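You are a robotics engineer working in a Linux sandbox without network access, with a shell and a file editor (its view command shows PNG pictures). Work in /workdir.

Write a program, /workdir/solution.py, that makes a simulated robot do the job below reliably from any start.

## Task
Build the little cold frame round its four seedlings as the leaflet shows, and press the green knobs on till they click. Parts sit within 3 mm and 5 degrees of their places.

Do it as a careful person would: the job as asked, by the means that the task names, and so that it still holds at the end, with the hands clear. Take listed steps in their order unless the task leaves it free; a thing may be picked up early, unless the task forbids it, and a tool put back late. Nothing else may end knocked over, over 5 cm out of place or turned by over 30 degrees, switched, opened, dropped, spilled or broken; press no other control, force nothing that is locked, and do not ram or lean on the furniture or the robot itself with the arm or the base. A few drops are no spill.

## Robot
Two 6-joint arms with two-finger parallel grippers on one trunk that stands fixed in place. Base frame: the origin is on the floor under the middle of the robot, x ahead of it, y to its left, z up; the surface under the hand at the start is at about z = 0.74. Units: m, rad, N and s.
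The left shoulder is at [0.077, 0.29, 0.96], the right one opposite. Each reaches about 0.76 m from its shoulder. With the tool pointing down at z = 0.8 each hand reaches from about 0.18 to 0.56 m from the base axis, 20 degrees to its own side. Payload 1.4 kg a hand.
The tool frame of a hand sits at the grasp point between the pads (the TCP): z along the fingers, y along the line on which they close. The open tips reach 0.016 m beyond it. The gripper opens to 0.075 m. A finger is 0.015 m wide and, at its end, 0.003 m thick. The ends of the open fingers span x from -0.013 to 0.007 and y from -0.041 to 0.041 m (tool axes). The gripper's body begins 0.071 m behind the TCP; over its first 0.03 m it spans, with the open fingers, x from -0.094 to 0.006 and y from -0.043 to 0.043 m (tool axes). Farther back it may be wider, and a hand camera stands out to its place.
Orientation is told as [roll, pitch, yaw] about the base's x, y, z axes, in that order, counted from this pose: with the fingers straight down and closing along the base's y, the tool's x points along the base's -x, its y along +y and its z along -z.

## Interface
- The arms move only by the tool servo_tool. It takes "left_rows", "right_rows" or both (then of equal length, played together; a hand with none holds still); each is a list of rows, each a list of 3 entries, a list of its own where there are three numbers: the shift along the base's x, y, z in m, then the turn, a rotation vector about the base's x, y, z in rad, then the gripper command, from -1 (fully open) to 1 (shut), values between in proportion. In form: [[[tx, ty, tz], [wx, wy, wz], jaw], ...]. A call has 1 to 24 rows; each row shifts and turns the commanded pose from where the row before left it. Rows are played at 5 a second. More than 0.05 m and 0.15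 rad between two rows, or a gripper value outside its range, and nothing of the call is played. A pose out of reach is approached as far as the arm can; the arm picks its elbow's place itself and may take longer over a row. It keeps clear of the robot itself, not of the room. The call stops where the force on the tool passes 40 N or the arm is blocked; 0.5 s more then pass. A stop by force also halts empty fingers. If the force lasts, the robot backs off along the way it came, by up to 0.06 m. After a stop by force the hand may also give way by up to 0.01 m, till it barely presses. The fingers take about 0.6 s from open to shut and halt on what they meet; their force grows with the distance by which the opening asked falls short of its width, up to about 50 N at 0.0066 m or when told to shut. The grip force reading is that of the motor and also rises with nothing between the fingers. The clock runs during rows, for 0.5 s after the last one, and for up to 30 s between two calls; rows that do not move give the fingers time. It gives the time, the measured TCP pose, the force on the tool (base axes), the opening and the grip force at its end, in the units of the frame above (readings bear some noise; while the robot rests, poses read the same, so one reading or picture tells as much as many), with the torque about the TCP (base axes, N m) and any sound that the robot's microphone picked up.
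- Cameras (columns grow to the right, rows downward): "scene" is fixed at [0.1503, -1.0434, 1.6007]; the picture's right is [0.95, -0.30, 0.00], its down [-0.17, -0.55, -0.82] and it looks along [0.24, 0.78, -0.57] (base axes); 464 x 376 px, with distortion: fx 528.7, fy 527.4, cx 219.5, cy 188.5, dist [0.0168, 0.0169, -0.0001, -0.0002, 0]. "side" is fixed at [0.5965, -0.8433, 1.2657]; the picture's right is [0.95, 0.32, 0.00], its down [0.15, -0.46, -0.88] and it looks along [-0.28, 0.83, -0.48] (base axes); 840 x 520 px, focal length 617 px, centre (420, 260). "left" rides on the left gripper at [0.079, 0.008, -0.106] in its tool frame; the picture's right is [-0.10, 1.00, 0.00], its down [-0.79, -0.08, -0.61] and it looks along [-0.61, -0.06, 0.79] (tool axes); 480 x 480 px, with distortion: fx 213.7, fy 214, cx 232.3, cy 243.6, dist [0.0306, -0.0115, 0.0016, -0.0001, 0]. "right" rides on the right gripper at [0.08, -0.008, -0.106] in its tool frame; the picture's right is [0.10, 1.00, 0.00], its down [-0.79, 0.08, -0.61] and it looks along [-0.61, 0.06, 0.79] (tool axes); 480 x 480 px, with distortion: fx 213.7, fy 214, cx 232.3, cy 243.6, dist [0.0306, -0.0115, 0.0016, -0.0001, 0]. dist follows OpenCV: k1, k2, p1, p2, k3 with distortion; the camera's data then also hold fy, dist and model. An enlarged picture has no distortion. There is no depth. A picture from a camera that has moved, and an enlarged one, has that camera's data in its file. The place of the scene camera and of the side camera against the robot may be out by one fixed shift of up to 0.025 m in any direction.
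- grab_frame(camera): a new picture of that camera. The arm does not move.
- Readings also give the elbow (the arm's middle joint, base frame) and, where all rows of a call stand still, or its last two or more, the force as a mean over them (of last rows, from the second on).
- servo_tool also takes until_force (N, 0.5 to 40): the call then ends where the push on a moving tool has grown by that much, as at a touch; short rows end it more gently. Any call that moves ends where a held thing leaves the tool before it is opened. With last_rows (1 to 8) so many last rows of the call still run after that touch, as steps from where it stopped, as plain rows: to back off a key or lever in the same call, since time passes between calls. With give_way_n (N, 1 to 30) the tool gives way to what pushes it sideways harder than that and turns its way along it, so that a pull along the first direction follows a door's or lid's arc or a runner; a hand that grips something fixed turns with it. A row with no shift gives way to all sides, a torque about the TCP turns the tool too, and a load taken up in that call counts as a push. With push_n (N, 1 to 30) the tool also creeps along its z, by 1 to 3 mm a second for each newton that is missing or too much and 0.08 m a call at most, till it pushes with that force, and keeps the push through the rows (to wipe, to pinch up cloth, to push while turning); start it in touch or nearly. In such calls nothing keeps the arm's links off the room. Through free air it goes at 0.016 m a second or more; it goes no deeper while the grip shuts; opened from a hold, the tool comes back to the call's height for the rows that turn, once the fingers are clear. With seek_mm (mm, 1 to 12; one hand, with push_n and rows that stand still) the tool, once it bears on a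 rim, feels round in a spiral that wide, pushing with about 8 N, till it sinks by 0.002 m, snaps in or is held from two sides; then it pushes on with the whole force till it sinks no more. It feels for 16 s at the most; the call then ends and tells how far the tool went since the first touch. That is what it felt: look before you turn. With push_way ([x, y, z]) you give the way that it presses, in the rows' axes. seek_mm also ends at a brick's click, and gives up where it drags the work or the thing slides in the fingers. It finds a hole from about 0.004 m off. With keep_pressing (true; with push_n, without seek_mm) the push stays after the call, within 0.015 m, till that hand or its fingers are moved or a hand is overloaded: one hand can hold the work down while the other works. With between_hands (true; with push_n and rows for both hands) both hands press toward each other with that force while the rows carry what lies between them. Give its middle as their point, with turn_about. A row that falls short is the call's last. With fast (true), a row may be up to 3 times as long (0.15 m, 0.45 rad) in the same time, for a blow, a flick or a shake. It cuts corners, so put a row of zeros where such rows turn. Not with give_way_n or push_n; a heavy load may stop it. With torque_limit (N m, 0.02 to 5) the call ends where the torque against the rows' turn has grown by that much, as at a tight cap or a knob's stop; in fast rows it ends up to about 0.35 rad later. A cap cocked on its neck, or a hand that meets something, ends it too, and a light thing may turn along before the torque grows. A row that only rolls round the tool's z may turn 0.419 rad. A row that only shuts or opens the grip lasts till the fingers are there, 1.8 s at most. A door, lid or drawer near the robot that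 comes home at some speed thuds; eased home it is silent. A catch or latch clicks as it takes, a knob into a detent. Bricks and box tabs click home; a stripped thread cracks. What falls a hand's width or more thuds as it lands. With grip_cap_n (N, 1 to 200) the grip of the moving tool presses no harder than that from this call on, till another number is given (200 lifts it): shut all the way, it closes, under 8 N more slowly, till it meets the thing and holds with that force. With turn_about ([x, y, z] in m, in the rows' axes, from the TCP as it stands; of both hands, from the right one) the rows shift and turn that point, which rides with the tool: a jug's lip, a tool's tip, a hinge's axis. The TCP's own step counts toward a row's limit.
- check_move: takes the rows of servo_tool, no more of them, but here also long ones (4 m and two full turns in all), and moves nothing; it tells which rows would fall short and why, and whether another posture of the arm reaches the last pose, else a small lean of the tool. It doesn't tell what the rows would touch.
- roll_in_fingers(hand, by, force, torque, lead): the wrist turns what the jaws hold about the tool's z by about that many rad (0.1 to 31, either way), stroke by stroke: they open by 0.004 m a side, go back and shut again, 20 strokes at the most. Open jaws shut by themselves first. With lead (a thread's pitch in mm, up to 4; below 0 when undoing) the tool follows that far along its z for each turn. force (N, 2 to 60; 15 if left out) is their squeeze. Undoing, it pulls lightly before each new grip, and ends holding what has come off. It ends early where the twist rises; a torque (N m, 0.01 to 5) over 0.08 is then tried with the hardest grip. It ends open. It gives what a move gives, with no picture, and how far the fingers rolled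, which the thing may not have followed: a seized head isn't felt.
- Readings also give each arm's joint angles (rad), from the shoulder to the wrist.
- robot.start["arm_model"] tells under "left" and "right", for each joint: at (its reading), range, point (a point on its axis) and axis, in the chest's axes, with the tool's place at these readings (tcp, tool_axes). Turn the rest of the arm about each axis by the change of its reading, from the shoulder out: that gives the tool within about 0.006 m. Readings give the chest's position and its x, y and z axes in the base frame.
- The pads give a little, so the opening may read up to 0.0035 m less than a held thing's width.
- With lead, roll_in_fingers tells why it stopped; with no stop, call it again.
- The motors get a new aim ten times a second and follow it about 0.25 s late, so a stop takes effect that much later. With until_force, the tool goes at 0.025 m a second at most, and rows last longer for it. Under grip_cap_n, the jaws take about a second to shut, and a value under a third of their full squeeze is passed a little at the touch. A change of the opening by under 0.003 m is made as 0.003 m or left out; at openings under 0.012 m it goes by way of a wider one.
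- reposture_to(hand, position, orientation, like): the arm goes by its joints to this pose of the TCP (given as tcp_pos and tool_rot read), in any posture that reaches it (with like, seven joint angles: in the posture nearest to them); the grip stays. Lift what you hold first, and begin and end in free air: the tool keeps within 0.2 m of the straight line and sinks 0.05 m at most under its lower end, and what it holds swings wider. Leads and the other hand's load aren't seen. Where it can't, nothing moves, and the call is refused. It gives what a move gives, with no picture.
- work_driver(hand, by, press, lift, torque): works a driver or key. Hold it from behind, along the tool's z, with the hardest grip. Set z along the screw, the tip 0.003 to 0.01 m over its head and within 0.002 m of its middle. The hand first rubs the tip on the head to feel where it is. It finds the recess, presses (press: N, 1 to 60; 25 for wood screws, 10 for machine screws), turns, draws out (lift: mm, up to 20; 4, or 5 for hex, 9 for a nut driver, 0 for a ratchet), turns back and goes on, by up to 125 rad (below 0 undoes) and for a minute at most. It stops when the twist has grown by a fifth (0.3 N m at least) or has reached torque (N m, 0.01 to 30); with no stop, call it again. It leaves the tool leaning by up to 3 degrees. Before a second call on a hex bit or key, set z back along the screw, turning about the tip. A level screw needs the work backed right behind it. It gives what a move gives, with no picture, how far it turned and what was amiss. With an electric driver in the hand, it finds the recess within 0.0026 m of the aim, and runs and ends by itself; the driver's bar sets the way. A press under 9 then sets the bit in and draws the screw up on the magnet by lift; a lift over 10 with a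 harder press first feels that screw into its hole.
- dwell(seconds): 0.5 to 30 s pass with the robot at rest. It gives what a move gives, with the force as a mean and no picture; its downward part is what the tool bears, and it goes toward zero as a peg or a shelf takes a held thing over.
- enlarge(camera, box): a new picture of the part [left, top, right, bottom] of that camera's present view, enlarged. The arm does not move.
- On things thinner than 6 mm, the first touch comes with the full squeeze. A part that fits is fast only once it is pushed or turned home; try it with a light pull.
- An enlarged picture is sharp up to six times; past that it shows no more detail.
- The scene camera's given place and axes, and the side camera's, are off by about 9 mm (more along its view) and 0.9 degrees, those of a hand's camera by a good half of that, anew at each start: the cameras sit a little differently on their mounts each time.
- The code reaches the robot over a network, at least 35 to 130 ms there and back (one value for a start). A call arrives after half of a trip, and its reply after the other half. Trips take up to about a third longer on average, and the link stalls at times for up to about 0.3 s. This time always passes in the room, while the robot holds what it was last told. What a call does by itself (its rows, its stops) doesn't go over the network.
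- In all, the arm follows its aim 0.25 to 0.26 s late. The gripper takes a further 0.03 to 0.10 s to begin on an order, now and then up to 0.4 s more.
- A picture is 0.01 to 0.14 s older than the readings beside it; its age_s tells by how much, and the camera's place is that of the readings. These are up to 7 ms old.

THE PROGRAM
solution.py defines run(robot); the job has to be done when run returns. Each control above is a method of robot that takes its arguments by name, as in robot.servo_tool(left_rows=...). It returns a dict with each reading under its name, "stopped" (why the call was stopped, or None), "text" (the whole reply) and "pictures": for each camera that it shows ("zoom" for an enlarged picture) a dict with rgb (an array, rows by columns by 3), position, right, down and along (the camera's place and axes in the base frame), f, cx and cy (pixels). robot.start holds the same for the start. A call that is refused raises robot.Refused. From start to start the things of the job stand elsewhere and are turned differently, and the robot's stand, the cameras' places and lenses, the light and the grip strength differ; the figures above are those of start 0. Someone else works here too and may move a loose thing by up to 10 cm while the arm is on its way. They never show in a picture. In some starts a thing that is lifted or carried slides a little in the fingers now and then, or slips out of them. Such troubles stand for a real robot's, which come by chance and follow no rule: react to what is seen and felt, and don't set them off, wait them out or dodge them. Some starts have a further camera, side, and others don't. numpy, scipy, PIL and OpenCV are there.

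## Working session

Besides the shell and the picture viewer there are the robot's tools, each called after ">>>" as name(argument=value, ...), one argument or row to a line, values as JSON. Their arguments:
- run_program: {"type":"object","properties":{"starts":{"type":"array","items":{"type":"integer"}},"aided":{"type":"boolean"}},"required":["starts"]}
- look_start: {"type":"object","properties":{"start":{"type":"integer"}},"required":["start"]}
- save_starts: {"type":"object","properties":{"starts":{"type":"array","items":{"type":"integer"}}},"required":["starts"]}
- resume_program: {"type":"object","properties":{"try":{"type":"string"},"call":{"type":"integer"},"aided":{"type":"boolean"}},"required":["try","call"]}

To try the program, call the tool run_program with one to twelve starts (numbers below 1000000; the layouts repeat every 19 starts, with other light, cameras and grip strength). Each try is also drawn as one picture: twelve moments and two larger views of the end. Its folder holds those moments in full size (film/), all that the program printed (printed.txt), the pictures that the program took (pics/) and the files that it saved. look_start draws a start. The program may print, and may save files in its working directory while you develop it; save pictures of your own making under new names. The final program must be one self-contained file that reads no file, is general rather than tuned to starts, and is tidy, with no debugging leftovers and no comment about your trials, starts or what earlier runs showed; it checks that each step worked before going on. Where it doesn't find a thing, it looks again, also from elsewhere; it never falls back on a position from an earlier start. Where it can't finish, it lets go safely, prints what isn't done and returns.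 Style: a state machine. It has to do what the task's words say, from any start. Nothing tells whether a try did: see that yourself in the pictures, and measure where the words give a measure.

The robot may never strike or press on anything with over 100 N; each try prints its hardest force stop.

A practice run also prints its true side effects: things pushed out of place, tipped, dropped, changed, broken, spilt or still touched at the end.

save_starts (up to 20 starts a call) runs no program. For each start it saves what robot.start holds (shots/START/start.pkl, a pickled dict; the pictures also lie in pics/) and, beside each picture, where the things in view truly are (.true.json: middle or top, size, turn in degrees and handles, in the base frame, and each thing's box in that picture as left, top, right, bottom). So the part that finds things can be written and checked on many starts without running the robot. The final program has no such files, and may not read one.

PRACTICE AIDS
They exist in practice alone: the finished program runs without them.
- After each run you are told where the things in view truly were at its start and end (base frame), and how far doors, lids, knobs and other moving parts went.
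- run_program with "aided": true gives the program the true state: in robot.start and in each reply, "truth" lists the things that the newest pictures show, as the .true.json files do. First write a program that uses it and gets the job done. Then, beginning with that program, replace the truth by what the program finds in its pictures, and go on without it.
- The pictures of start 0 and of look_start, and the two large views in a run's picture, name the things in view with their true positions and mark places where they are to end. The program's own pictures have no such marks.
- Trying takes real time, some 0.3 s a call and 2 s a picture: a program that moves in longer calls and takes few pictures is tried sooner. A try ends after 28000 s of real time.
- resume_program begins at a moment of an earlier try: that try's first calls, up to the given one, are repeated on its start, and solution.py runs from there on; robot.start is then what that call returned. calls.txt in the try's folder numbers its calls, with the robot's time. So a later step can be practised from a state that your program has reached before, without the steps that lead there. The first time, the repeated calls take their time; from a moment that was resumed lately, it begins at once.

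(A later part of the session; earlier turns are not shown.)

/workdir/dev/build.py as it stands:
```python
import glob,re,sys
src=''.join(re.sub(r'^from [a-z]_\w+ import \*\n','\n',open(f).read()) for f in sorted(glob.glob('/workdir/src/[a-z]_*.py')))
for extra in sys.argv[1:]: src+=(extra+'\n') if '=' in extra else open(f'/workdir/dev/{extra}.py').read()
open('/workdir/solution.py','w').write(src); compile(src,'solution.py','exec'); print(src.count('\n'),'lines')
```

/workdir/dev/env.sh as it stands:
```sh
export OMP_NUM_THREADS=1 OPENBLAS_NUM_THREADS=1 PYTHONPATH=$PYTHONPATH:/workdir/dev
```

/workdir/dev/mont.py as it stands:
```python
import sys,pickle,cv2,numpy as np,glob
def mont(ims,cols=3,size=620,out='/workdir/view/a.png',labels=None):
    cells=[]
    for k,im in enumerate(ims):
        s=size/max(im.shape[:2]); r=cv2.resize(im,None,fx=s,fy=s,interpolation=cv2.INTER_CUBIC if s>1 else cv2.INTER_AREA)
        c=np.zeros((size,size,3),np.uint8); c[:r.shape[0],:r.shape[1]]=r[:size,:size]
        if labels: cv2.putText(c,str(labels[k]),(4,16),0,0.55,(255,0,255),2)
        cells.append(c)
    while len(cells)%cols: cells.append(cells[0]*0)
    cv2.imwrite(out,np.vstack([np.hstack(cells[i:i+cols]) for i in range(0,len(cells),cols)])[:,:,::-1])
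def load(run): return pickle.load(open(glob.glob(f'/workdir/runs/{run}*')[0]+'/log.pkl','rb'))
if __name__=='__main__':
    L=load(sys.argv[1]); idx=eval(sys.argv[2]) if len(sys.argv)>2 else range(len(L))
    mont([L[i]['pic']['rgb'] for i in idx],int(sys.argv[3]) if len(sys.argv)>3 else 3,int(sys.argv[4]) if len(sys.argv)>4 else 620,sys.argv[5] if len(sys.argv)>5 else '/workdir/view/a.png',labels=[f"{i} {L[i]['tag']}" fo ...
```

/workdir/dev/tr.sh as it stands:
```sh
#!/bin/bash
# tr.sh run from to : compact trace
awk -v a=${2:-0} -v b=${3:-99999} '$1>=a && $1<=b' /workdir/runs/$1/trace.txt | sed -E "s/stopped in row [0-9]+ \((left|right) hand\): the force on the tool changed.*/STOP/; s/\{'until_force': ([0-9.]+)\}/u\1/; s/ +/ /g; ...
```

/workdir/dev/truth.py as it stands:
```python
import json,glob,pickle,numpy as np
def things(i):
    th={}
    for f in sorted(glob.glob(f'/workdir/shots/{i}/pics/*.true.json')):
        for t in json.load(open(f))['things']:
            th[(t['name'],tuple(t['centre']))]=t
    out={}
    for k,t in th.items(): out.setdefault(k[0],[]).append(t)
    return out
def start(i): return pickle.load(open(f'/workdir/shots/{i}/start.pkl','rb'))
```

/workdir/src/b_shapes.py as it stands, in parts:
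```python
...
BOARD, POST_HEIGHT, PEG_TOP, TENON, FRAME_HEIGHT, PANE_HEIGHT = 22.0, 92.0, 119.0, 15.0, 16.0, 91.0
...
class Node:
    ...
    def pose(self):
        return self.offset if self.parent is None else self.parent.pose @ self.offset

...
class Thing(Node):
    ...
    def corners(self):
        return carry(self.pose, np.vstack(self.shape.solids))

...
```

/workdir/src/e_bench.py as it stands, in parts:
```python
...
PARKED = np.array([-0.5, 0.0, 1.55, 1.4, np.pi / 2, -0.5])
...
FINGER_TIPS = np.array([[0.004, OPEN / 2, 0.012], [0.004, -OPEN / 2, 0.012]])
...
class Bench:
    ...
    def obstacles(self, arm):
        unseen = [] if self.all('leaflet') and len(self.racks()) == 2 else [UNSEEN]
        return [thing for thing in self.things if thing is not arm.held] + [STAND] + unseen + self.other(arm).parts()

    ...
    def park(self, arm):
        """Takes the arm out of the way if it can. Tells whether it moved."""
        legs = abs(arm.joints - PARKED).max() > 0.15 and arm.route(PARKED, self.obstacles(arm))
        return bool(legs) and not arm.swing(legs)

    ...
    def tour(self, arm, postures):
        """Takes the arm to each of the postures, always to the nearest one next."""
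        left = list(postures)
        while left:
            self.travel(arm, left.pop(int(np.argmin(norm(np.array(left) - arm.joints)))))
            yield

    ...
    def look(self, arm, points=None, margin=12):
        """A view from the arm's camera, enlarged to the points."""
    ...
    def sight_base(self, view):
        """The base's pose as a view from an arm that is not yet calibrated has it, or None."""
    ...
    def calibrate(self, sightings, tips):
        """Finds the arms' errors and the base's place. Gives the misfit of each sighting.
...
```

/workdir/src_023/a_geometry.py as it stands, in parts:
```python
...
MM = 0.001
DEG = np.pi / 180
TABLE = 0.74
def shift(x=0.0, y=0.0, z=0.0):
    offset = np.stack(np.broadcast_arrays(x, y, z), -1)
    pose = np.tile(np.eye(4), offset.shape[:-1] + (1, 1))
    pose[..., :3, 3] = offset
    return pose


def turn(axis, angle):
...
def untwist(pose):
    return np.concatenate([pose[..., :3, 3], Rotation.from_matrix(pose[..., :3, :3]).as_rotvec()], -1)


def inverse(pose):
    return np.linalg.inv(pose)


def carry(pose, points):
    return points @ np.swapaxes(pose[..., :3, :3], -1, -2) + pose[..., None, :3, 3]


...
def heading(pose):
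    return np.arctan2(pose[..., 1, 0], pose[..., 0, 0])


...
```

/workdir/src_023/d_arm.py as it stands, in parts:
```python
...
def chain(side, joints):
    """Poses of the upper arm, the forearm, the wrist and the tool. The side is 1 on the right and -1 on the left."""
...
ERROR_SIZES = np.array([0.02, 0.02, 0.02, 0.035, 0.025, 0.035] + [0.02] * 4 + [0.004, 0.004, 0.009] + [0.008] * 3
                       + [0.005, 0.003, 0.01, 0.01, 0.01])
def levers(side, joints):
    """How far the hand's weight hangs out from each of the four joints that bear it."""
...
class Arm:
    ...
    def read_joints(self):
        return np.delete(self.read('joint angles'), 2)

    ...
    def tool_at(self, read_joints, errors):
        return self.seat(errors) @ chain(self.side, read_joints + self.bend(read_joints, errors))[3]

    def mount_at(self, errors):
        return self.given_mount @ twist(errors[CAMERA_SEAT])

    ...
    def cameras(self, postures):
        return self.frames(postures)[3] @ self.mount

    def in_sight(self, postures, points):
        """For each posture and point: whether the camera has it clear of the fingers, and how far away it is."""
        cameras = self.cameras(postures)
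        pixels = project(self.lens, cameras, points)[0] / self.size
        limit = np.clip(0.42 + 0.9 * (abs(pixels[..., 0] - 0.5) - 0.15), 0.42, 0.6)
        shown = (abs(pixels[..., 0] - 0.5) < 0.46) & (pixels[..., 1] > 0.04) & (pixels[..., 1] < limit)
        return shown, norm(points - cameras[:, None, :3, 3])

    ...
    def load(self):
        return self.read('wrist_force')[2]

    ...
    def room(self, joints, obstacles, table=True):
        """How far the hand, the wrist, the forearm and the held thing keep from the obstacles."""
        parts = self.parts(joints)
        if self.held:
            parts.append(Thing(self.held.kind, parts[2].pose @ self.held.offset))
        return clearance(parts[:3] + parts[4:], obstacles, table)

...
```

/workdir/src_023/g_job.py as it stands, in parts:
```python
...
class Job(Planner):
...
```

View /workdir/view/a.png

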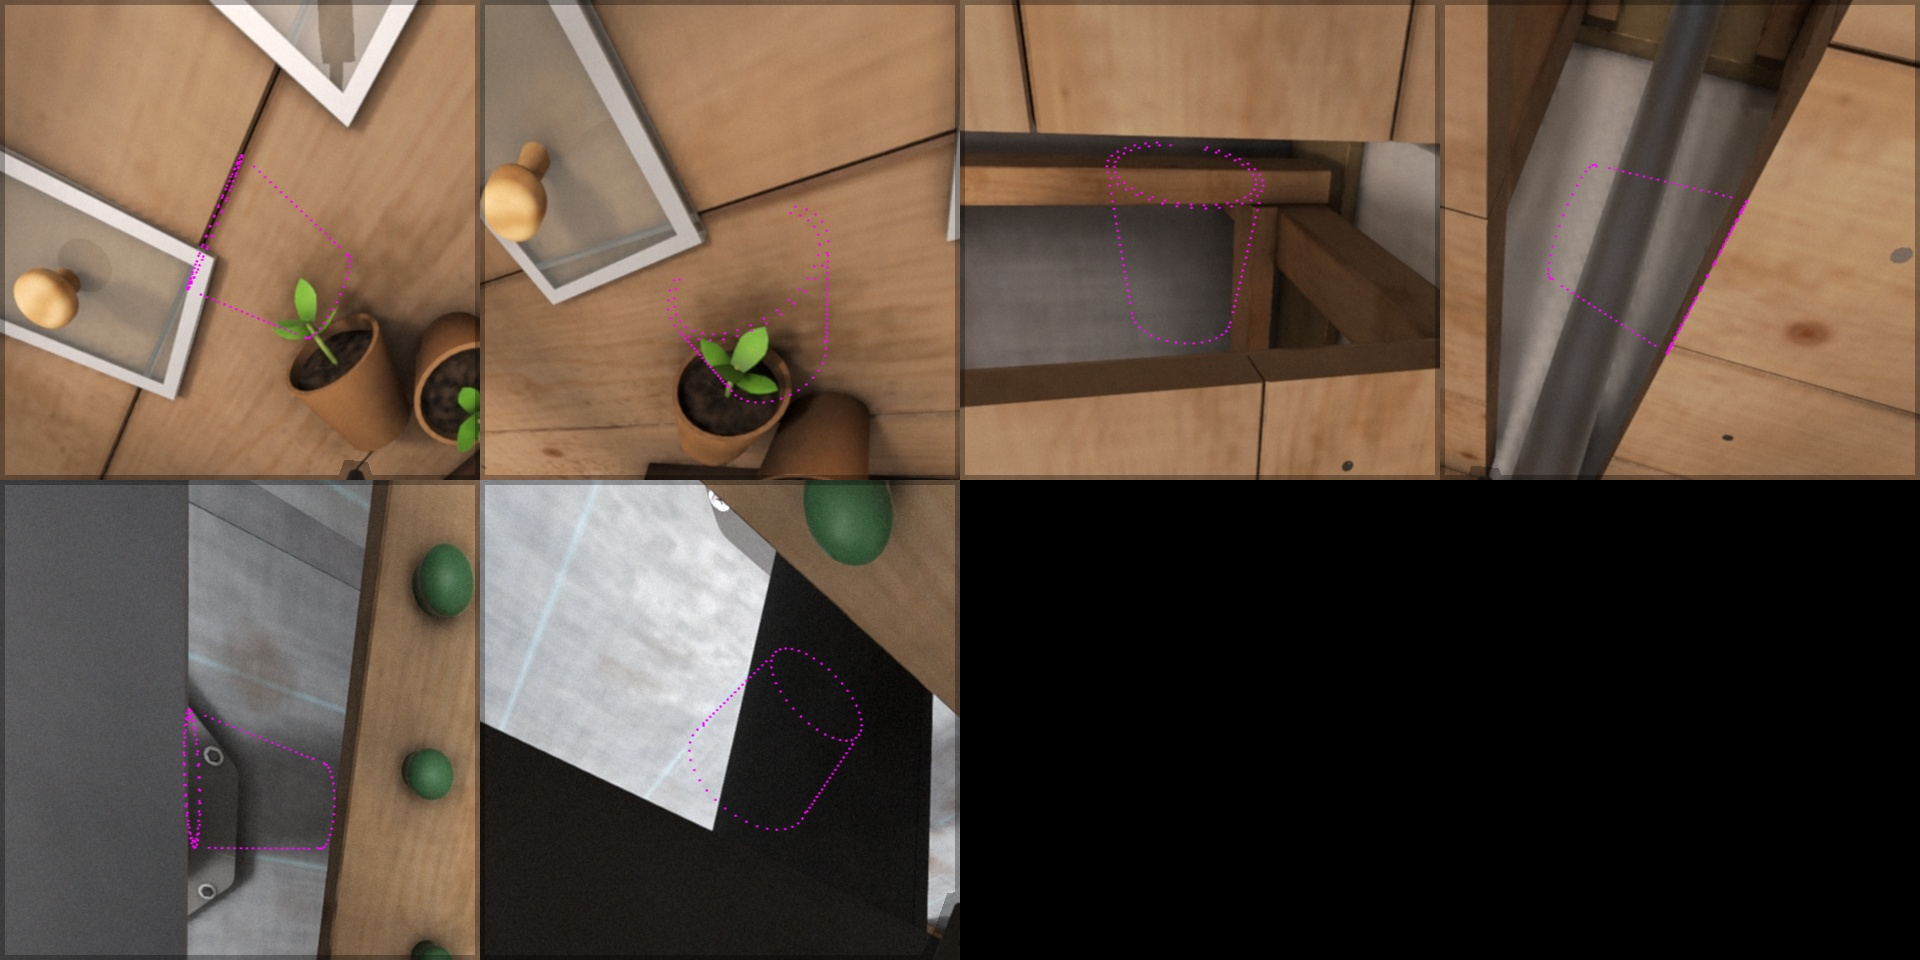

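```bash
cd /workdir; W=150 bash dev/tr.sh 026_start17 363 530 | grep -v -E 'check_rack|find_again' | cut -c1-150 | awk '!/ l 1 rows u10| r 1 rows u10/' | head -70
```

```text
363 JUMP 131 examine pot [0.11] 990.8/83.3 [159.87 591. 756.66] [0.99 0.05 0.12]
363 TROUBLE a pot is not to be found
363 STATE recover
363 STATE choose
363 STATE survey
401 fit 147 examine pot [0.21 0.88] base 0.5/0.0 hand 1.1/0.2 hand 1.0/0.4 pot 0.3/0.2
401 JUMP 148 examine pot [0.21 0.88] 0.1/0.0 [434.61 99.8 751.11] [0. 0.01 1. ]
405 JUMP 149 examine pot [0.31] 1140.5/1.5 [ 622.69 -564.19 755.86] [ 0.98 -0.14 0.14]
409 JUMP 150 examine pot [0.46] 1098.6/117.8 [ 635.74 -594.11 758.01] [0.01 1. 0.08]
409 STATE choose
409 STATE grasp right pot [ 559.89 -391.86 740. ] to [448. 18. 752.] tilt 20
411 fit 151 sight pot [0.76] hand 1.3/0.7 pot 3.7/0.3
412 r 4 rows u12 at [548.5, -384.9, 784.6] F [0.8, -0.8, -0.3] w 61.9 g 0.1 
413 r 1 rows u12 at [553.2, -385.9, 783.5] F [-3.2, 0.5, 1.2] w 61.9 g 0.0 
414 r 1 rows u12 at [553.2, -385.8, 783.9] F [0.2, -0.2, -0.1] w 61.9 g 0.0 
415 r 1 rows u12 at [551.1, -384.8, 782.1] F [0.8, -0.1, 0.4] w 61.9 g 0.1 
416 fit 152 sight pot [0.82] hand 2.9/0.4 pot 0.9/0.0
417 r 1 rows u12 at [553.2, -384.5, 784.7] F [-2.3, -0.3, -0.4] w 61.9 g 0.1 
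418 fit 153 sight pot [0.8] hand 2.1/0.2 pot 0.7/0.0
419 r 1 rows {'grip_cap_n': 10} at [552.2, -383.7, 784.6] F [-2.4, -0.1, -0.1] w 44.2 g 7.6 
420 STATE carry
421 fit 154 carry pot [0.78] pot 4.7/2.5
424 STATE insert
426 fit 155 measure pot [0.72 0.88] base 1.2/0.1 hand 0.4/0.5 hand 0.9/0.6 pot 2.0/1.3
426 off [-2.41 1.97 79.22] [-0.69 1.24 0.84] miss 3.1
427 r 4 rows u10 at [440.8, 21.8, 813.8] F [0.2, -0.3, 0.4] w 44.2 g 6.9 
432 fit 156 measure pot [0.64 0.87] base 0.5/0.3 hand 0.5/0.4 hand 0.5/0.5 pot 1.1/0.6
432 off [ 0.29 -0.5 13.4 ] [ 0.22 -0.75 -0.07] miss 0.6
433 r 1 rows u8 at [440.9, 22.5, 802.2] F [-0.2, -1.0, 0.6] w 44.2 g 6.6 
434 r 1 rows u8 at [441.3, 22.9, 796.0] F [-3.1, -0.9, 5.1] w 44.2 g 6.4 
436 fit 157 measure pot [0.84 0.89] base 0.1/0.0 hand 0.6/0.1 hand 1.2/0.3 pot 0.7/1.3
436 off [0.96 0.13 0.17] [ 0.01 0.01 -0.04] miss 1.0
436 STATE release
437 r 1 rows {} at [441.2, 23.0, 797.0] F [-0.5, -0.5, -0.2] w 52.3 g 0.0 
438 STATE verify
440 fit 158 measure pot [0.92 0.89] base 0.4/0.0 hand 0.2/0.1 hand 0.5/0.4 pot 1.0/0.0
440 off [0.91 0.19 0.2 ] [-0. 0.05 -0. ] miss 0.9
440 STATE choose
440 STATE grasp left pot [673.85 53.99 740. ] to [436. 100. 752.] tilt 50
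443 fit 159 sight pot [0.88] hand 1.4/0.2 pot 1.2/0.1
444 l 4 rows u12 at [668.3, 56.3, 777.3] F [1.6, -0.1, 1.1] w 62.1 g 0.0 
445 l 1 rows u12 at [666.7, 57.8, 774.2] F [2.3, 0.0, -0.7] w 62.1 g 0.0 
446 l 1 rows u12 at [666.2, 58.1, 773.3] F [2.4, -1.6, -1.4] w 62.1 g 0.0 
447 l 1 rows u12 at [666.6, 58.9, 773.3] F [3.8, -1.9, -1.3] w 62.1 g 0.1 
448 fit 160 sight pot [0.88] hand 0.8/0.1 pot 0.6/0.0
449 l 1 rows u12 at [670.4, 58.9, 780.3] F [-2.1, 0.6, -0.3] w 62.1 g 0.1 
450 l 1 rows u12 at [667.8, 59.9, 777.3] F [1.6, -2.0, -1.1] w 62.1 g 0.0 
451 l 1 rows u12 at [667.9, 60.7, 777.2] F [3.1, -1.4, -0.6] w 62.1 g 0.0 
452 l 1 rows u12 at [667.6, 60.0, 777.1] F [0.3, -0.5, -0.4] w 62.1 g 0.0 
453 fit 161 sight pot [0.73] hand 0.6/0.1 pot 0.5/0.0
454 l 1 rows {'grip_cap_n': 10} at [669.1, 60.4, 780.1] F [-2.4, 1.0, 0.5] w 44.5 g 12.4 
455 STATE carry
456 fit 162 carry pot [0.73] pot 1.2/1.6
458 STATE insert
460 fit 163 measure pot [0.76 0.88] base 0.8/0.0 hand 0.8/0.3 hand 0.5/0.2 pot 0.2/0.5
460 off [ 1.3 -0.43 83.78] [ 0.18 -0.11 0.17] miss 1.4
461 l 4 rows u10 at [456.4, 98.0, 820.0] F [2.2, -0.6, 7.6] w 44.2 g 11.4 
462 l 2 rows u10 at [454.0, 101.8, 818.8] F [6.0, -0.1, 8.1] w 44.2 g 10.8 
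466 fit 164 measure pot [0.19 0.09] base 0.6/0.2 hand 1.3/0.3 hand 3.1/0.5 pot 1.7/1.1
466 TROUBLE the base is not where it should be
466 STATE recover
467 STATE carry
468 fit 165 carry pot [0.29] pot 5.7/1.4
469 STATE insert
470 fit 166 measure pot [0.31] pot 0.9/0.8
470 JUMP 167 measure pot [0.31] 3.8/3.3 [668.29 54.29 802.21] [0.06 0.01 1. ]
470 off [-4.95 -0.12 62.41] [-0.49 3.5 -0.63] miss 5.0
471 l 4 rows u10 at [668.6, 62.2, 773.0] F [-1.0, 0.7, 0.1] w 44.2 g 10.7 
475 fit 168 measure pot [0.25] pot 1.7/0.5
475 off [1.2 0.45 2.52] [-0.07 -0.12 0.14] miss 1.3
```

```bash
cd /workdir; W=150 bash dev/tr.sh 026_start24 | grep -E 'calibrate|STATE (grasp|recover)|TROUBLE|JUMP|left the' | grep -v find_again | cut -c1-150 | head -60
```

```text
10 calibrate [1.3 1.3] [419.77 -30.84]
20 calibrate [1.1 3.1 3.3 2. 3.4 6.3 0.9] [418.82 -31.49]
29 calibrate [1.1 3.1 3.4 2.1 3.4 6.3 0.9 0.7 0.8] [420.13 -29.9 ]
39 calibrate [1.1 3.1 3.4 2.1 3.4 6.3 0.9 2.1 2.2 2.1 0.8 3.5 1.5 1.1] [421.57 -28.29]
62 STATE grasp right knob [292.95 -49.86 740. ] to [ 420. -360. 740.] tilt 0
88 STATE grasp left knob [444. 115.79 740. ] to [270. 60. 740.] tilt 20
111 STATE grasp right knob [593.29 -19.97 740. ] to [ 360. -360. 740.] tilt 40
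113 JUMP 31 sight knob [0.58] 7.4/0.5 [603.3 -18.85 739.97] [-0. 0. 1.]
135 STATE grasp left pot [ 266. -122.87 740. ] to [450. 14. 752.] tilt 20
166 STATE grasp right pot [ 307.41 -464.49 740. ] to [449. -70. 752.] tilt 20
180 l 16 rows {} at [470.9, 2.0, 870.2] F [-0.9, 0.3, -1.5] w 51.5 g 0.1 stopped in row 1 (right hand): the held thing left the tool; the commanded 
182 TROUBLE the pot is not where it should be
182 STATE recover
214 JUMP 66 examine pot [0.86] 927.3/0.7 [ 307.64 -466.39 740.51] [0.01 0. 1. ]
214 STATE grasp right pot [ 307.64 -466.39 740. ] to [451. -71. 752.] tilt 10
252 STATE grasp right pot [555.11 -80.34 740. ] to [391. 14. 752.] tilt 20
257 TROUBLE the pot is not where it should be
257 STATE recover
293 JUMP 93 examine pot [0.81] 963.7/1.0 [622.36 -99.97 740.68] [-0.01 0. 1. ]
293 STATE grasp right pot [ 551.1 -484.97 740. ] to [390. 14. 752.] tilt 20
327 STATE grasp right pot [622.36 -99.97 740. ] to [391. -69. 752.] tilt 30
366 STATE grasp right post [ 537.25 -297.12 764.28] to [486. 69. 762.] tilt 40
399 STATE grasp right post [ 532.84 -242.68 764.43] to [ 357. -123. 762.] tilt 10
432 STATE grasp right post [ 528.27 -352.54 763.83] to [ 488. -123. 762.] tilt 20
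465 STATE grasp right post [ 533.65 -186.54 764.24] to [356. 66. 762.] tilt 10
505 STATE grasp left short pane [484. 199.99 745.22] to [ 421. -121. 762.] tilt 50
507 JUMP 147 sight short pane [0.44 0.57] 20.0/1.8 [470.45 194.98 745.75] [0.02 0.02 1. ]
552 STATE grasp left short pane [497.5 226.19 745.58] to [418. 67. 762.] tilt 20
617 STATE grasp left long pane [530.81 248.36 746.08] to [485. -27. 762.] tilt 40
666 STATE grasp left long pane [562.42 272.07 746.69] to [360. -29. 762.] tilt 20
709 STATE grasp left frame [304.32 226.38 740. ] to [420. -28. 854.] tilt 10
1004 JUMP 255 measure frame [0.67 0.51 0.34 0.47 0.18 0.27] 18.4/0.6 [417.51 -30.88 884.8 ] [-0.02 0.03 1. ]
1028 JUMP 260 measure frame [0.53 0.58 0.21 0.26 0.27 0.48] 18.2/0.4 [434.17 -17.03 871.76] [ 0.01 -0.01 1. ]
1049 JUMP 265 measure frame [0.63 0.53 0.3 0.51 0.23 0.12] 17.9/0.3 [397.17 -20.81 878.84] [ 0. -0.02 1. ]
1058 JUMP 268 measure frame [0.53 0.64 0.36 0.33 0.35 0.28] 20.5/0.2 [437.55 -27.92 879.74] [ 0.02 -0. 1. ]
1118 JUMP 280 measure frame [0.7 0.17 0.28 0.35 0.2 0.31] 2.8/5.6 [407.54 -10.65 867.55] [-0.15 0.01 0.99]
1136 TROUBLE the base is not where it should be
1136 STATE recover
```

```bash
cd /workdir; W=170 bash dev/tr.sh 026_start24 166 183 | cut -c1-170; echo; W=170 bash dev/tr.sh 026_start24 700 830 | cut -c1-170 | awk '!/ l 1 rows u10| r 1 rows u10/' | head -70
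```

```text
166 fit 46 measure pot [0.85 0.96] base 0.5/0.0 hand 0.6/0.2 hand 0.4/0.0 pot 1.5/0.2
166 off [ 1.18 -0.94 0.15] [ 0.02 0.19 -0. ] miss 1.5
166 STATE choose
166 STATE grasp right pot [ 307.41 -464.49 740. ] to [449. -70. 752.] tilt 20
168 fit 47 sight pot [0.75] hand 1.1/0.6 pot 0.1/0.3
169 r 4 rows u12 at [314.6, -474.7, 786.3] F [-0.2, 0.5, 1.1] w 61.9 g 0.2 
170 r 1 rows u12 at [316.8, -475.8, 787.1] F [-0.6, 1.1, 0.7] w 61.9 g 0.0 
171 r 1 rows u12 at [316.9, -476.7, 787.8] F [-0.6, 0.6, 0.3] w 61.9 g 0.0 
172 r 1 rows u12 at [315.9, -475.4, 787.3] F [0.6, -0.3, -0.3] w 61.9 g 0.1 
173 fit 48 sight pot [0.8] hand 1.2/0.4 pot 0.3/0.0
174 r 1 rows u12 at [316.0, -476.2, 789.3] F [-1.4, 0.3, 0.5] w 61.9 g 0.0 
175 r 1 rows u12 at [315.9, -476.7, 789.3] F [-0.2, 0.3, 0.7] w 61.9 g 0.0 
176 fit 49 sight pot [0.75] hand 0.7/0.3 pot 0.3/0.0
177 r 1 rows {'grip_cap_n': 10} at [315.4, -477.3, 789.5] F [-0.2, 0.3, -0.8] w 44.8 g 5.9 
178 STATE carry
179 fit 50 carry pot [0.13] pot 4.2/1.8
180 l 16 rows {} at [470.9, 2.0, 870.2] F [-0.9, 0.3, -1.5] w 51.5 g 0.1 stopped in row 1 (right hand): the held thing left the tool; the commanded 
182 STATE insert
182 TROUBLE the pot is not where it should be
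182 STATE recover
183 r 1 rows {} at [471.0, -96.4, 886.2] F [0.9, -0.6, 0.3] w 62.2 g 0.0 

701 fit 194 measure long pane [0.68 0.9 0.69 0.5 0.71 0.72] base 0.6/0.1 hand 1.6/0.3 hand 0.6/0.1 long 1.0/0.2
701 off [ 0.31 0.05 93.51] [ 0.2 -0.01 -0.15] miss 0.5
702 l 1 rows u8 at [369.9, -49.0, 948.0] F [0.7, -1.6, 0.5] w 3.1 g 58.1 
703 l 3 rows u8 at [369.9, -51.2, 863.7] F [-1.4, -0.2, 0.5] w 3.1 g 58.1 
705 fit 195 measure long pane [0.7 0.84 0.75 0. 0.82 0.73] base 1.2/0.0 hand 2.2/0.5 hand 1.1/0.1 long 0.2/0.1
705 off [ 0.95 -0.52 1.36] [ 0.25 -0.08 -0.02] miss 1.1
705 STATE release
706 l 1 rows {} at [370.2, -51.2, 862.4] F [-1.1, 0.7, -0.4] w 10.1 g 0.1 
707 STATE verify
709 fit 196 measure long pane [0.75 0.87 0.77 0.56 0.75 0.76] base 0.5/0.0 hand 1.0/0.4 hand 0.5/0.1 long 0.8/0.6
709 off [-0.25 -0.77 0.25] [ 0.08 0.57 -0.07] miss 0.9
709 STATE choose
709 STATE grasp left frame [304.32 226.38 740. ] to [420. -28. 854.] tilt 10
711 fit 197 sight frame [0.85] hand 1.2/0.3 frame 3.9/0.3
712 l 3 rows u12 at [325.3, 217.0, 764.8] F [-0.3, 0.0, 0.4] w 42.0 g 0.1 
713 l 1 rows u12 at [323.4, 216.8, 764.3] F [-0.6, 0.0, 0.3] w 42.0 g 0.0 
714 l 1 rows u12 at [322.1, 217.5, 764.4] F [1.5, -0.9, -0.9] w 42.0 g 0.1 
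715 l 1 rows u12 at [322.4, 217.1, 764.7] F [-0.8, -0.8, -1.2] w 42.0 g 0.0 
716 fit 198 sight frame [0.89] hand 1.2/0.3 frame 0.8/0.1
717 l 1 rows {'grip_cap_n': 200} at [323.2, 216.7, 765.0] F [0.7, 0.9, 1.2] w 25.5 g 57.9 
718 STATE carry
719 fit 199 carry frame [0.88] frame 0.7/0.2
721 STATE insert
723 fit 200 measure frame [0.81 0.73 0.57 0.55 0.78 0.75] base 4.4/0.0 hand 5.0/0.4 hand 2.8/0.6 frame 0.1/0.2
723 off [-9.45 2.2 41.08] [-0.45 -0.01 -0.04] miss 9.8
724 l 2 rows u10 at [441.7, -50.5, 910.9] F [-1.5, 2.0, -3.2] w 25.5 g 57.6 
729 fit 201 measure frame [0.83 0.66 0.56 0.49 0.76 0.71] base 3.2/0.3 hand 4.1/0.4 hand 2.0/0.4 frame 0.2/0.4
729 off [-3.19 3.13 27.92] [0.32 0.03 0.26] miss 5.1
735 fit 202 measure frame [0.84 0.6 0.61 0.42 0.75 0.7 ] base 2.9/0.3 hand 3.6/0.3 hand 2.0/0.3 frame 0.2/0.1
735 off [-2.72 1.28 30.79] [-0. 0.02 0.11] miss 3.2
739 fit 203 measure frame [0.84 0.56 0.6 0.41 0.76 0.7 ] base 2.4/0.2 hand 3.7/0.3 hand 1.9/0.2 frame 0.2/0.1
739 off [-1.87 0.53 31.72] [-0.11 -0.08 0.1 ] miss 2.2
742 fit 204 measure frame [0.84 0.6 0.59 0.46 0.73 0.71] base 1.7/0.1 hand 3.3/0.3 hand 1.5/0.1 frame 0.2/0.2
742 off [-1.5 0.02 30.55] [-0.11 -0.12 0.12] miss 1.7
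748 fit 205 measure frame [0.84 0.67 0.57 0.33 0.76 0.66] base 0.4/0.0 hand 2.4/0.4 hand 1.1/0.1 frame 0.1/0.6
748 off [ 0.17 0.27 27.76] [ 0.29 0.25 -0.2 ] miss 0.8
754 fit 206 measure frame [0.82 0.58 0.48 0.49 0.74 0.76] base 0.3/0.2 hand 0.6/0.5 hand 0.7/0.1 frame 0.3/1.2
754 off [-4.99 5.7 29.09] [0.58 0.47 0.36] miss 8.4
760 fit 207 measure frame [0.86 0.65 0.56 0.47 0.73 0.66] base 0.8/0.1 hand 1.0/0.4 hand 0.3/0.2 frame 0.2/1.6
760 off [ 4.07 -2.11 27.83] [-0.44 0.15 0.07] miss 4.7
761 l 1 rows u8 at [446.5, -51.2, 908.7] F [2.5, -2.0, 0.3] w 25.5 g 58.3 STOP
763 fit 208 measure frame [0.81 0.47 0.4 0.29 0.68 0.7 ] base 1.3/0.1 hand 0.5/0.6 hand 2.5/0.7 frame 0.3/1.5
763 off [ 0.72 1.17 25.69] [ 1.03 -1. -0.01] miss 1.4
766 fit 209 measure frame [0.83 0.59 0.5 0.57 0.75 0.69] base 1.5/0.1 hand 0.7/0.3 hand 1.9/0.5 frame 0.1/0.2
766 off [-0.83 3.95 29.33] [ 0.68 -0.5 0.05] miss 4.1
772 fit 210 measure frame [0.84 0.55 0.5 0.46 0.64 0.54] base 0.8/0.1 hand 1.5/0.5 hand 0.1/0.1 frame 0.1/1.0
772 off [ 1.02 -1.36 26.57] [-0.18 0.54 -0.11] miss 2.0
778 fit 211 measure frame [0.83 0.59 0.57 0.54 0.73 0.64] base 0.9/0.1 hand 0.8/0.5 hand 0.4/0.1 frame 0.1/0.4
778 off [ 4.21 -4.77 33.53] [-0.98 -1.62 0.42] miss 7.3
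784 fit 212 measure frame [0.82 0.63 0.59 0.45 0.75 0.71] base 1.4/0.0 hand 1.5/0.6 hand 0.5/0.1 frame 0.2/1.2
784 off [ 2.38 -5.54 30.33] [-0.81 -0.21 -0.23] miss 6.5
790 fit 213 measure frame [0.85 0.59 0.61 0.53 0.73 0.71] base 0.8/0.0 hand 0.6/0.5 hand 0.2/0.1 frame 0.4/2.3
790 off [-6.17 6.04 28.35] [0.65 0.02 0.11] miss 8.9
796 fit 214 measure frame [0.8 0.6 0.45 0.36 0.66 0.6 ] base 4.9/0.0 hand 3.5/1.8 hand 2.0/1.3 frame 0.3/0.9
796 off [ 1.65 -2.8 29.49] [-1.05 -2.58 0.62] miss 4.7
802 fit 215 measure frame [0.78 0.6 0.56 0.53 0.61 0.67] base 9.0/0.6 hand 2.8/0.9 hand 2.9/1.8 frame 0.2/0.2
802 off [-1.27 1.03 20.12] [ 0.37 2.54 -0.44] miss 2.6
808 fit 216 measure frame [0.8 0.62 0.52 0.46 0.71 0.68] base 0.8/0.6 hand 2.2/0.5 hand 1.6/0.6 frame 0.2/0.2
808 off [-1.07 4.27 30.32] [ 0.68 0.32 -0.37] miss 5.1
809 l 1 rows u8 at [439.7, -50.8, 904.9] F [1.2, -2.1, 3.6] w 25.5 g 58.1 
810 l 1 rows u8 at [437.4, -51.4, 901.2] F [-2.1, 2.6, -2.4] w 25.5 g 58.5 STOP
812 fit 217 measure frame [0.8 0.65 0.39 0.25 0.75 0.74] base 1.4/0.2 hand 3.5/0.4 hand 1.5/0.3 frame 0.8/2.3
812 off [-1.03 -3.11 20.1 ] [-3.91 -0. -0.83] miss 4.8
815 fit 218 measure frame [0.8 0.64 0.45 0.27 0.75 0.77] base 0.7/0.0 hand 1.8/0.5 hand 0.7/0.0 frame 0.8/2.3
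815 off [-0.93 -2.73 22.47] [-3.81 0.02 -0.81] miss 4.4
821 fit 219 measure frame [0.73 0.55 0.63 0.39 0.33 0.52] base 4.2/0.1 hand 0.9/1.2 hand 1.7/0.8 frame 0.6/1.3
821 off [ 1.15 -5.19 27.75] [-0.7 -2.46 0.4 ] miss 6.1
827 fit 220 measure frame [0.82 0.61 0.51 0.37 0.68 0.39] base 0.3/0.3 hand 2.1/1.0 hand 2.6/0.6 frame 0.5/1.3
827 off [ 2.39 -3.44 28.48] [-1.07 -1.6 0.04] miss 4.3
```

```bash
cd /workdir; for f in runs/0[12]*/trace.txt; do awk -v f=$(dirname $f | xargs basename) 'function out(){if(g!="")print f,g,w,slip; g=""} /STATE grasp/{out(); slip=0} /grip_cap_n.: 10/{for(i=1;i<=NF;i++){if($i=="g")g=$(i+1); if($i=="w")w=$(i+1)}} /rows.*left the tool/{slip=1} END{out()}' $f; done > /tmp/pots.txt; wc -l /tmp/pots.txt; awk '{b=int($2); n[b]++; s[b]+=$4} END{for(b in n) print b,n[b],s[b]}' /tmp/pots.txt | sort -n; grep ' 1$' /tmp/pots.txt; grep -E "^(026_start(17|24|28|34)|021_start19)" /tmp/pots.txt | tr '\n' ';'
```

```text
189 /tmp/pots.txt
4 1 0
5 5 1
6 16 1
7 27 1
8 22 0
9 11 0
10 13 0
11 19 0
12 37 2
13 25 1
14 8 0
16 1 0
18 1 0
22 2 0
23 1 0
021_start19 13.4 44.0 1
024_start24 7.2 44.8 1
026_start17 12.9 44.5 1
026_start24 5.9 44.8 1
026_start28 12.6 44.5 1
026_start34 6.5 44.7 1
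021_start19 13.4 44.0 1;021_start19 6.1 44.5 0;021_start19 12.1 44.5 0;021_start19 6.5 45.0 0;026_start17 12.6 44.5 0;026_start17 12.9 44.5 1;026_start17 7.6 44.2 0;026_start17 12.4 44.5 0;026_start24 14.6 44.2 0;026_start24 5.9 44.8 1;026_start24 6.7 44.5 0;026_start24 9.1 44.8 0;026_start24 7.6 44.8 0;026_start28 11.8 44.4 0;026_start28 12.6 44.5 1;026_start28 4.3 0.0 0;026_start28 6.9 0.0 0;026_start34 8.1 44.4 0;026_start34 6.5 44.7 1;
```

```bash
cd /workdir/dev; . ./env.sh; cat > c1.py <<'E'
from util import *
import re
TRUE={17:(489,64,-89),23:(495,-64,170),24:(440,-30,-90),26:(357,51,-84),29:(456,160,82),30:(402,148,2),31:(448,42,-2),32:(490,70,-90),33:(446,173,-88),34:(434,161,-83)}
def setup(s):
    run=f'/workdir/runs/026_start{s}'
    snaps=sorted(int(os.path.basename(p)[:-4]) for p in glob.glob(run+'/snaps/*.pkl'))
    for k in snaps:
        name,n,job=load(f'{run}/snaps/{k}.pkl')
        if name=='survey': break
    S,T,M=pickle.load(open(run+'/cal.pkl','rb'))
    A={a.name:a for a in job.arms}
    return job,[(A[a],q,p) for a,q,p in S],{A[a]:t for a,t in T.items()}
if __name__=='__main__':
  for s in TRUE:
    job,S,T=setup(s)
    r=job.calibrate(S,T)
    print(s,'base err',(job.base.pose[:2,3]*1000-TRUE[s][:2]).round(1),r.round(1))
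    if s in (24,23,30):
      for a in job.arms: print('    ',a.name,(a.errors/ERROR_SIZES).round(1))
E
python c1.py
```

```text
17 base err [ 6.8 -2.8] [2.  2.2 0.5 1.7 0.6 1.  2.  2.5 2.4 0.5 1.5 1.9 2.7 1.2]
23 base err [-4.3  9.2] [2.8 3.1 0.7 1.7 1.2 1.2 1.  3.1 1.2 1.2 2.  0.9 1.7 1.5 1.6 1. ]
     left [-0.6 -0.3 -0.1  1.8  1.  -0.6  0.7  0.6  0.5  0.5  0.3 -0.6  0.1  1.9 -0.2 -0.1  0.6 -0.1 -0.4  0.3 -0.4]
     right [ 1.   0.2  0.1 -0.4  0.   0.4  0.8  0.1  0.1  0.7 -0.2 -0.3 -0.8 -0.2  0.   0.2 -0.6  0.1 -0.2 -0.4 -1.2]
24 base err [-18.4   1.7] [1.1 3.1 3.4 2.1 3.4 6.3 0.9 2.1 2.2 2.1 0.8 3.5 1.5 1.1]
     left [-0.3  0.4  0.9  2.5  0.1  0.8  0.  -0.1 -1.2  0.4 -1.1  1.2 -0.9 -0.4 -0.2 -0.7  0.1  0.3 -0.4  0.8 -0.5]
     right [ 0.   0.4 -0.1  2.  -1.  -1.4 -0.1  0.2  0.3  0.6  0.2  0.2 -1.2  1.2  0.5  0.1 -0.1 -0.3 -0.7 -0.7 -0.6]
26 base err [-8.4  0.1] [1.5 1.7 1.1 2.  2.1 2.  1.3 1.1 2.2 1.9 1.3 1.5 1.  0.7]
29 base err [-6.5  0.5] [1.1 1.7 1.6 2.1 1.7 2.6 1.8 1.1 2.3 1.1 1.8 3.3]
30 base err [ 1.1 -9.4] [1.2 1.4 2.6 2.8 4.2 1.8 2.2 2.2 1.8 1.5 3.2 2.3 0.9 1.5]
     left [ 0.6 -0.   0.  -1.  -2.4 -0.3  0.7 -0.7 -0.5  0.2  1.   1.  -0.3 -1.5 -0.8  1.  -0.7  1.5 -0.4  0.6 -1. ]
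     right [-1.1  0.2  0.2  1.7 -0.3  1.3  0.3  0.1  0.1  0.8 -1.8  1.1  0.1 -0.1  0.  -0.5  0.7 -1.5 -0.6 -1.1 -0.9]
31 base err [-9.3  2.4] [0.4 1.8 2.6 2.2 1.1 2.4 2.5 1.4 0.9 1.8 1.6 1.1]
32 base err [-3.7  6.2] [2.6 2.3 2.6 1.  2.3 1.6 2.2 1.2 1.2 2.4 1.1 0.8 2.3 1. ]
33 base err [-4.1  4.8] [2.  0.9 1.1 0.9 1.7 2.3 1.  1.8 1.4 1.3 1.9 2.8 3.4 2.3]
34 base err [-8.3 -2. ] [3.2 1.4 1.7 1.6 1.5 2.5 1.3 1.8 2.  1.9 0.6 1.1 0.9 3.1]
```

```bash
cd /workdir/dev; . ./env.sh; cat > c2.py <<'E'
from c1 import *
def fitit(s,job,S,T,extra=None,nx=0,fix=True,verbose=False):
    arms=job.arms; N=len(ERROR_SIZES)
    prev={}; D=[]
    for a,q,p in S:
        D.append(np.sign(q-prev.get(a,PARKED))); prev[a]=q
    def res(v):
        base=shift(*v[:2],TABLE+BOARD*MM)@turn('z',v[2]); E=dict(zip(arms,v[3:].reshape(2,-1)))
        P=[]
        for (a,q,p),d in zip(S,D):
            e=E[a][:N]*ERROR_SIZES
            dq,post=(extra(a,q,d,E[a][N:],p) if extra else (0,p))
            P.append(a.tool_at(q+dq,e)@a.mount_at(e)@post)
        r=untwist(inverse(base)@np.array(P))/([.8*MM]*3+[.15*DEG]*3)
        t=[(carry(a.mount_at(E[a][:N]*ERROR_SIZES),x)-FINGER_TIPS)/(.2*MM) for a,x in T.items()]
        return np.r_[r.ravel(),np.ravel(t),v[3:],(v[:2]-np.array(TRUE[s][:2])*MM)/(.0005 if fix else 1)]
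    v0=np.r_[job.base.pose[:2,3],heading(job.base.pose),np.ravel([np.r_[a.errors/ERROR_SIZES,np.zeros(nx)] for a in arms])]
    sol=least_squares(res,v0,x_scale='jac')
    logdet=np.linalg.slogdet(sol.jac.T@sol.jac)[1]
    if verbose: print(sol.fun[:6*len(S)].reshape(-1,6).round(1)); print(sol.x[3:].reshape(2,-1).round(1))
    return 2*sol.cost,2*sol.cost+logdet,(sol.x[:2]*1000-TRUE[s][:2]),sol.x[3:].reshape(2,-1)[:,N:]
def lev6(a,q):
    t=chain(a.side,q)[3]; return np.cross(t[:3,2],t[:3,0])[2]*a.side
def scale(p,k):
    p=p.copy(); p[:3,3]*=k; return p
MODELS={'plain':(None,0),
 'dir':(lambda a,q,d,x,p:(d*x*.003,p),6),
 'gain':(lambda a,q,d,x,p:((q-PARKED)*x*.01,p),6),
 'sign':(lambda a,q,d,x,p:(np.r_[0,0,0,np.tanh(levers(a.side,q)[2:]/.01),np.tanh(lev6(a,q)/.1)]*np.r_[0,0,0,x]*.005,p),3),
 'lev6':(lambda a,q,d,x,p:(np.r_[0,0,0,0,0,lev6(a,q)*x[0]*.005],p),1),
 'scale':(lambda a,q,d,x,p:(0,scale(p,1+x[0]*.01)),1),
 'sin2':(lambda a,q,d,x,p:((np.sin(2*q)*x[:6]+np.cos(2*q)*x[6:])*.004,p),12)}
if __name__=='__main__':
  data={s:setup(s) for s in TRUE}
  print(fitit(24,*data[24],fix=False)[:3],fitit(24,*data[24],verbose=True)[:3])
  for name,(f,nx) in MODELS.items():
    R=[fitit(s,*data[s],f,nx) for s in TRUE]
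    print(name,'chi2',np.round([r[0] for r in R]),'evid %.0f'%sum(r[1] for r in R),'mean x',np.vstack([r[3] for r in R]).mean(0).round(1),'rms',np.sqrt((np.vstack([r[3] for r in R])**2).mean(0)).round(1),flush=True)
E
time python c2.py
```

```text
[[ 0.6 -0.9 -0.1 -0.5  0.1  0.4]
 [ 1.7 -0.2  0.7 -0.3  0.3  2.6]
 [-1.3  3.1  0.2  1.1  0.  -0.2]
 [ 0.7 -0.5  1.7 -1.1  0.5  1.3]
 [-0.7  3.  -0.1  0.2 -0.2 -1.8]
 [-1.5 -4.3 -1.7 -0.1  0.1 -2.1]
 [ 0.6  0.4 -0.7  0.4 -0.6  0.4]
 [-0.7 -1.4  0.1 -0.4 -0.4 -1.4]
 [-0.2  0.3 -0.8  0.2 -0.9 -1.8]
 [-0.9  0.   0.2  0.6  0.6 -1.9]
 [ 0.3 -0.7  0.1 -0.3 -0.1  0.3]
 [ 1.2  1.7  0.7 -0.5  0.4  2.5]
 [-0.1  1.  -0.2  0.   0.2  1.2]
 [ 0.7 -0.5  0.   0.3  0.   0.6]]
[[-0.3  0.3  1.2  2.3  0.1  0.8  0.1 -0.3 -1.7  0.3 -1.1  1.2 -0.9 -0.5 -0.3 -0.7  3.7 -0.1 -0.2  0.7 -0.4]
 [-0.2  0.5 -0.2  2.  -1.  -1.4 -0.1  0.1  0.3  0.7  0.2  0.2 -1.2  1.2  0.5  0.2  3.2 -0.4 -0.7 -0.7 -0.6]]
(np.float64(134.5293410395486), np.float64(350.5631813029332), array([-18.26,   1.74])) (np.float64(160.2911180215614), np.float64(384.43822074381194), array([-0.35,  0.05]))
plain chi2 [ 76.  83. 160.  62.  79. 114.  77.  66.  91.  85.] evid 3139 mean x [] rms []
dir chi2 [ 49.  68. 122.  56.  55.  88.  70.  44.  80.  73.] evid 3226 mean x [ 0.1 -0.1 -0.1 -0.  -0.3 -0.3] rms [0.4 0.2 0.3 0.3 0.5 0.5]
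gain chi2 [ 47.  67. 121.  57.  57.  83.  58.  54.  73.  60.] evid 3247 mean x [ 0.2  0.1 -0.2 -0.3 -0.3 -0.1] rms [0.3 0.3 0.4 0.5 0.4 0.1]
sign chi2 [ 56.  74. 152.  60.  60.  93.  64.  48.  79.  66.] evid 3122 mean x [ 0.4  0.5 -0.2] rms [0.5 0.6 0.2]
lev6 chi2 [ 71.  80. 158.  62.  76. 111.  76.  63.  90.  82.] evid 3140 mean x [-0.4] rms [0.6]
scale chi2 [ 73.  82. 154.  62.  79. 113.  77.  65.  90.  84.] evid 3183 mean x [-0.] rms [0.2]
sin2 chi2 [ 46.  60. 124.  47.  55.  80.  57.  43.  70.  50.] evid 3204 mean x [ 0.3  0.1  0.1  0.2  0.4 -0.2 -0.2  0.   0.   0.2 -0.   0. ] rms [0.5 0.3 0.3 0.5 0.5 0.5 0.5 0.4 0.3 0.4 0.5 0.3]
real	1m26.592s
user	1m26.292s
sys	0m0.083s
```

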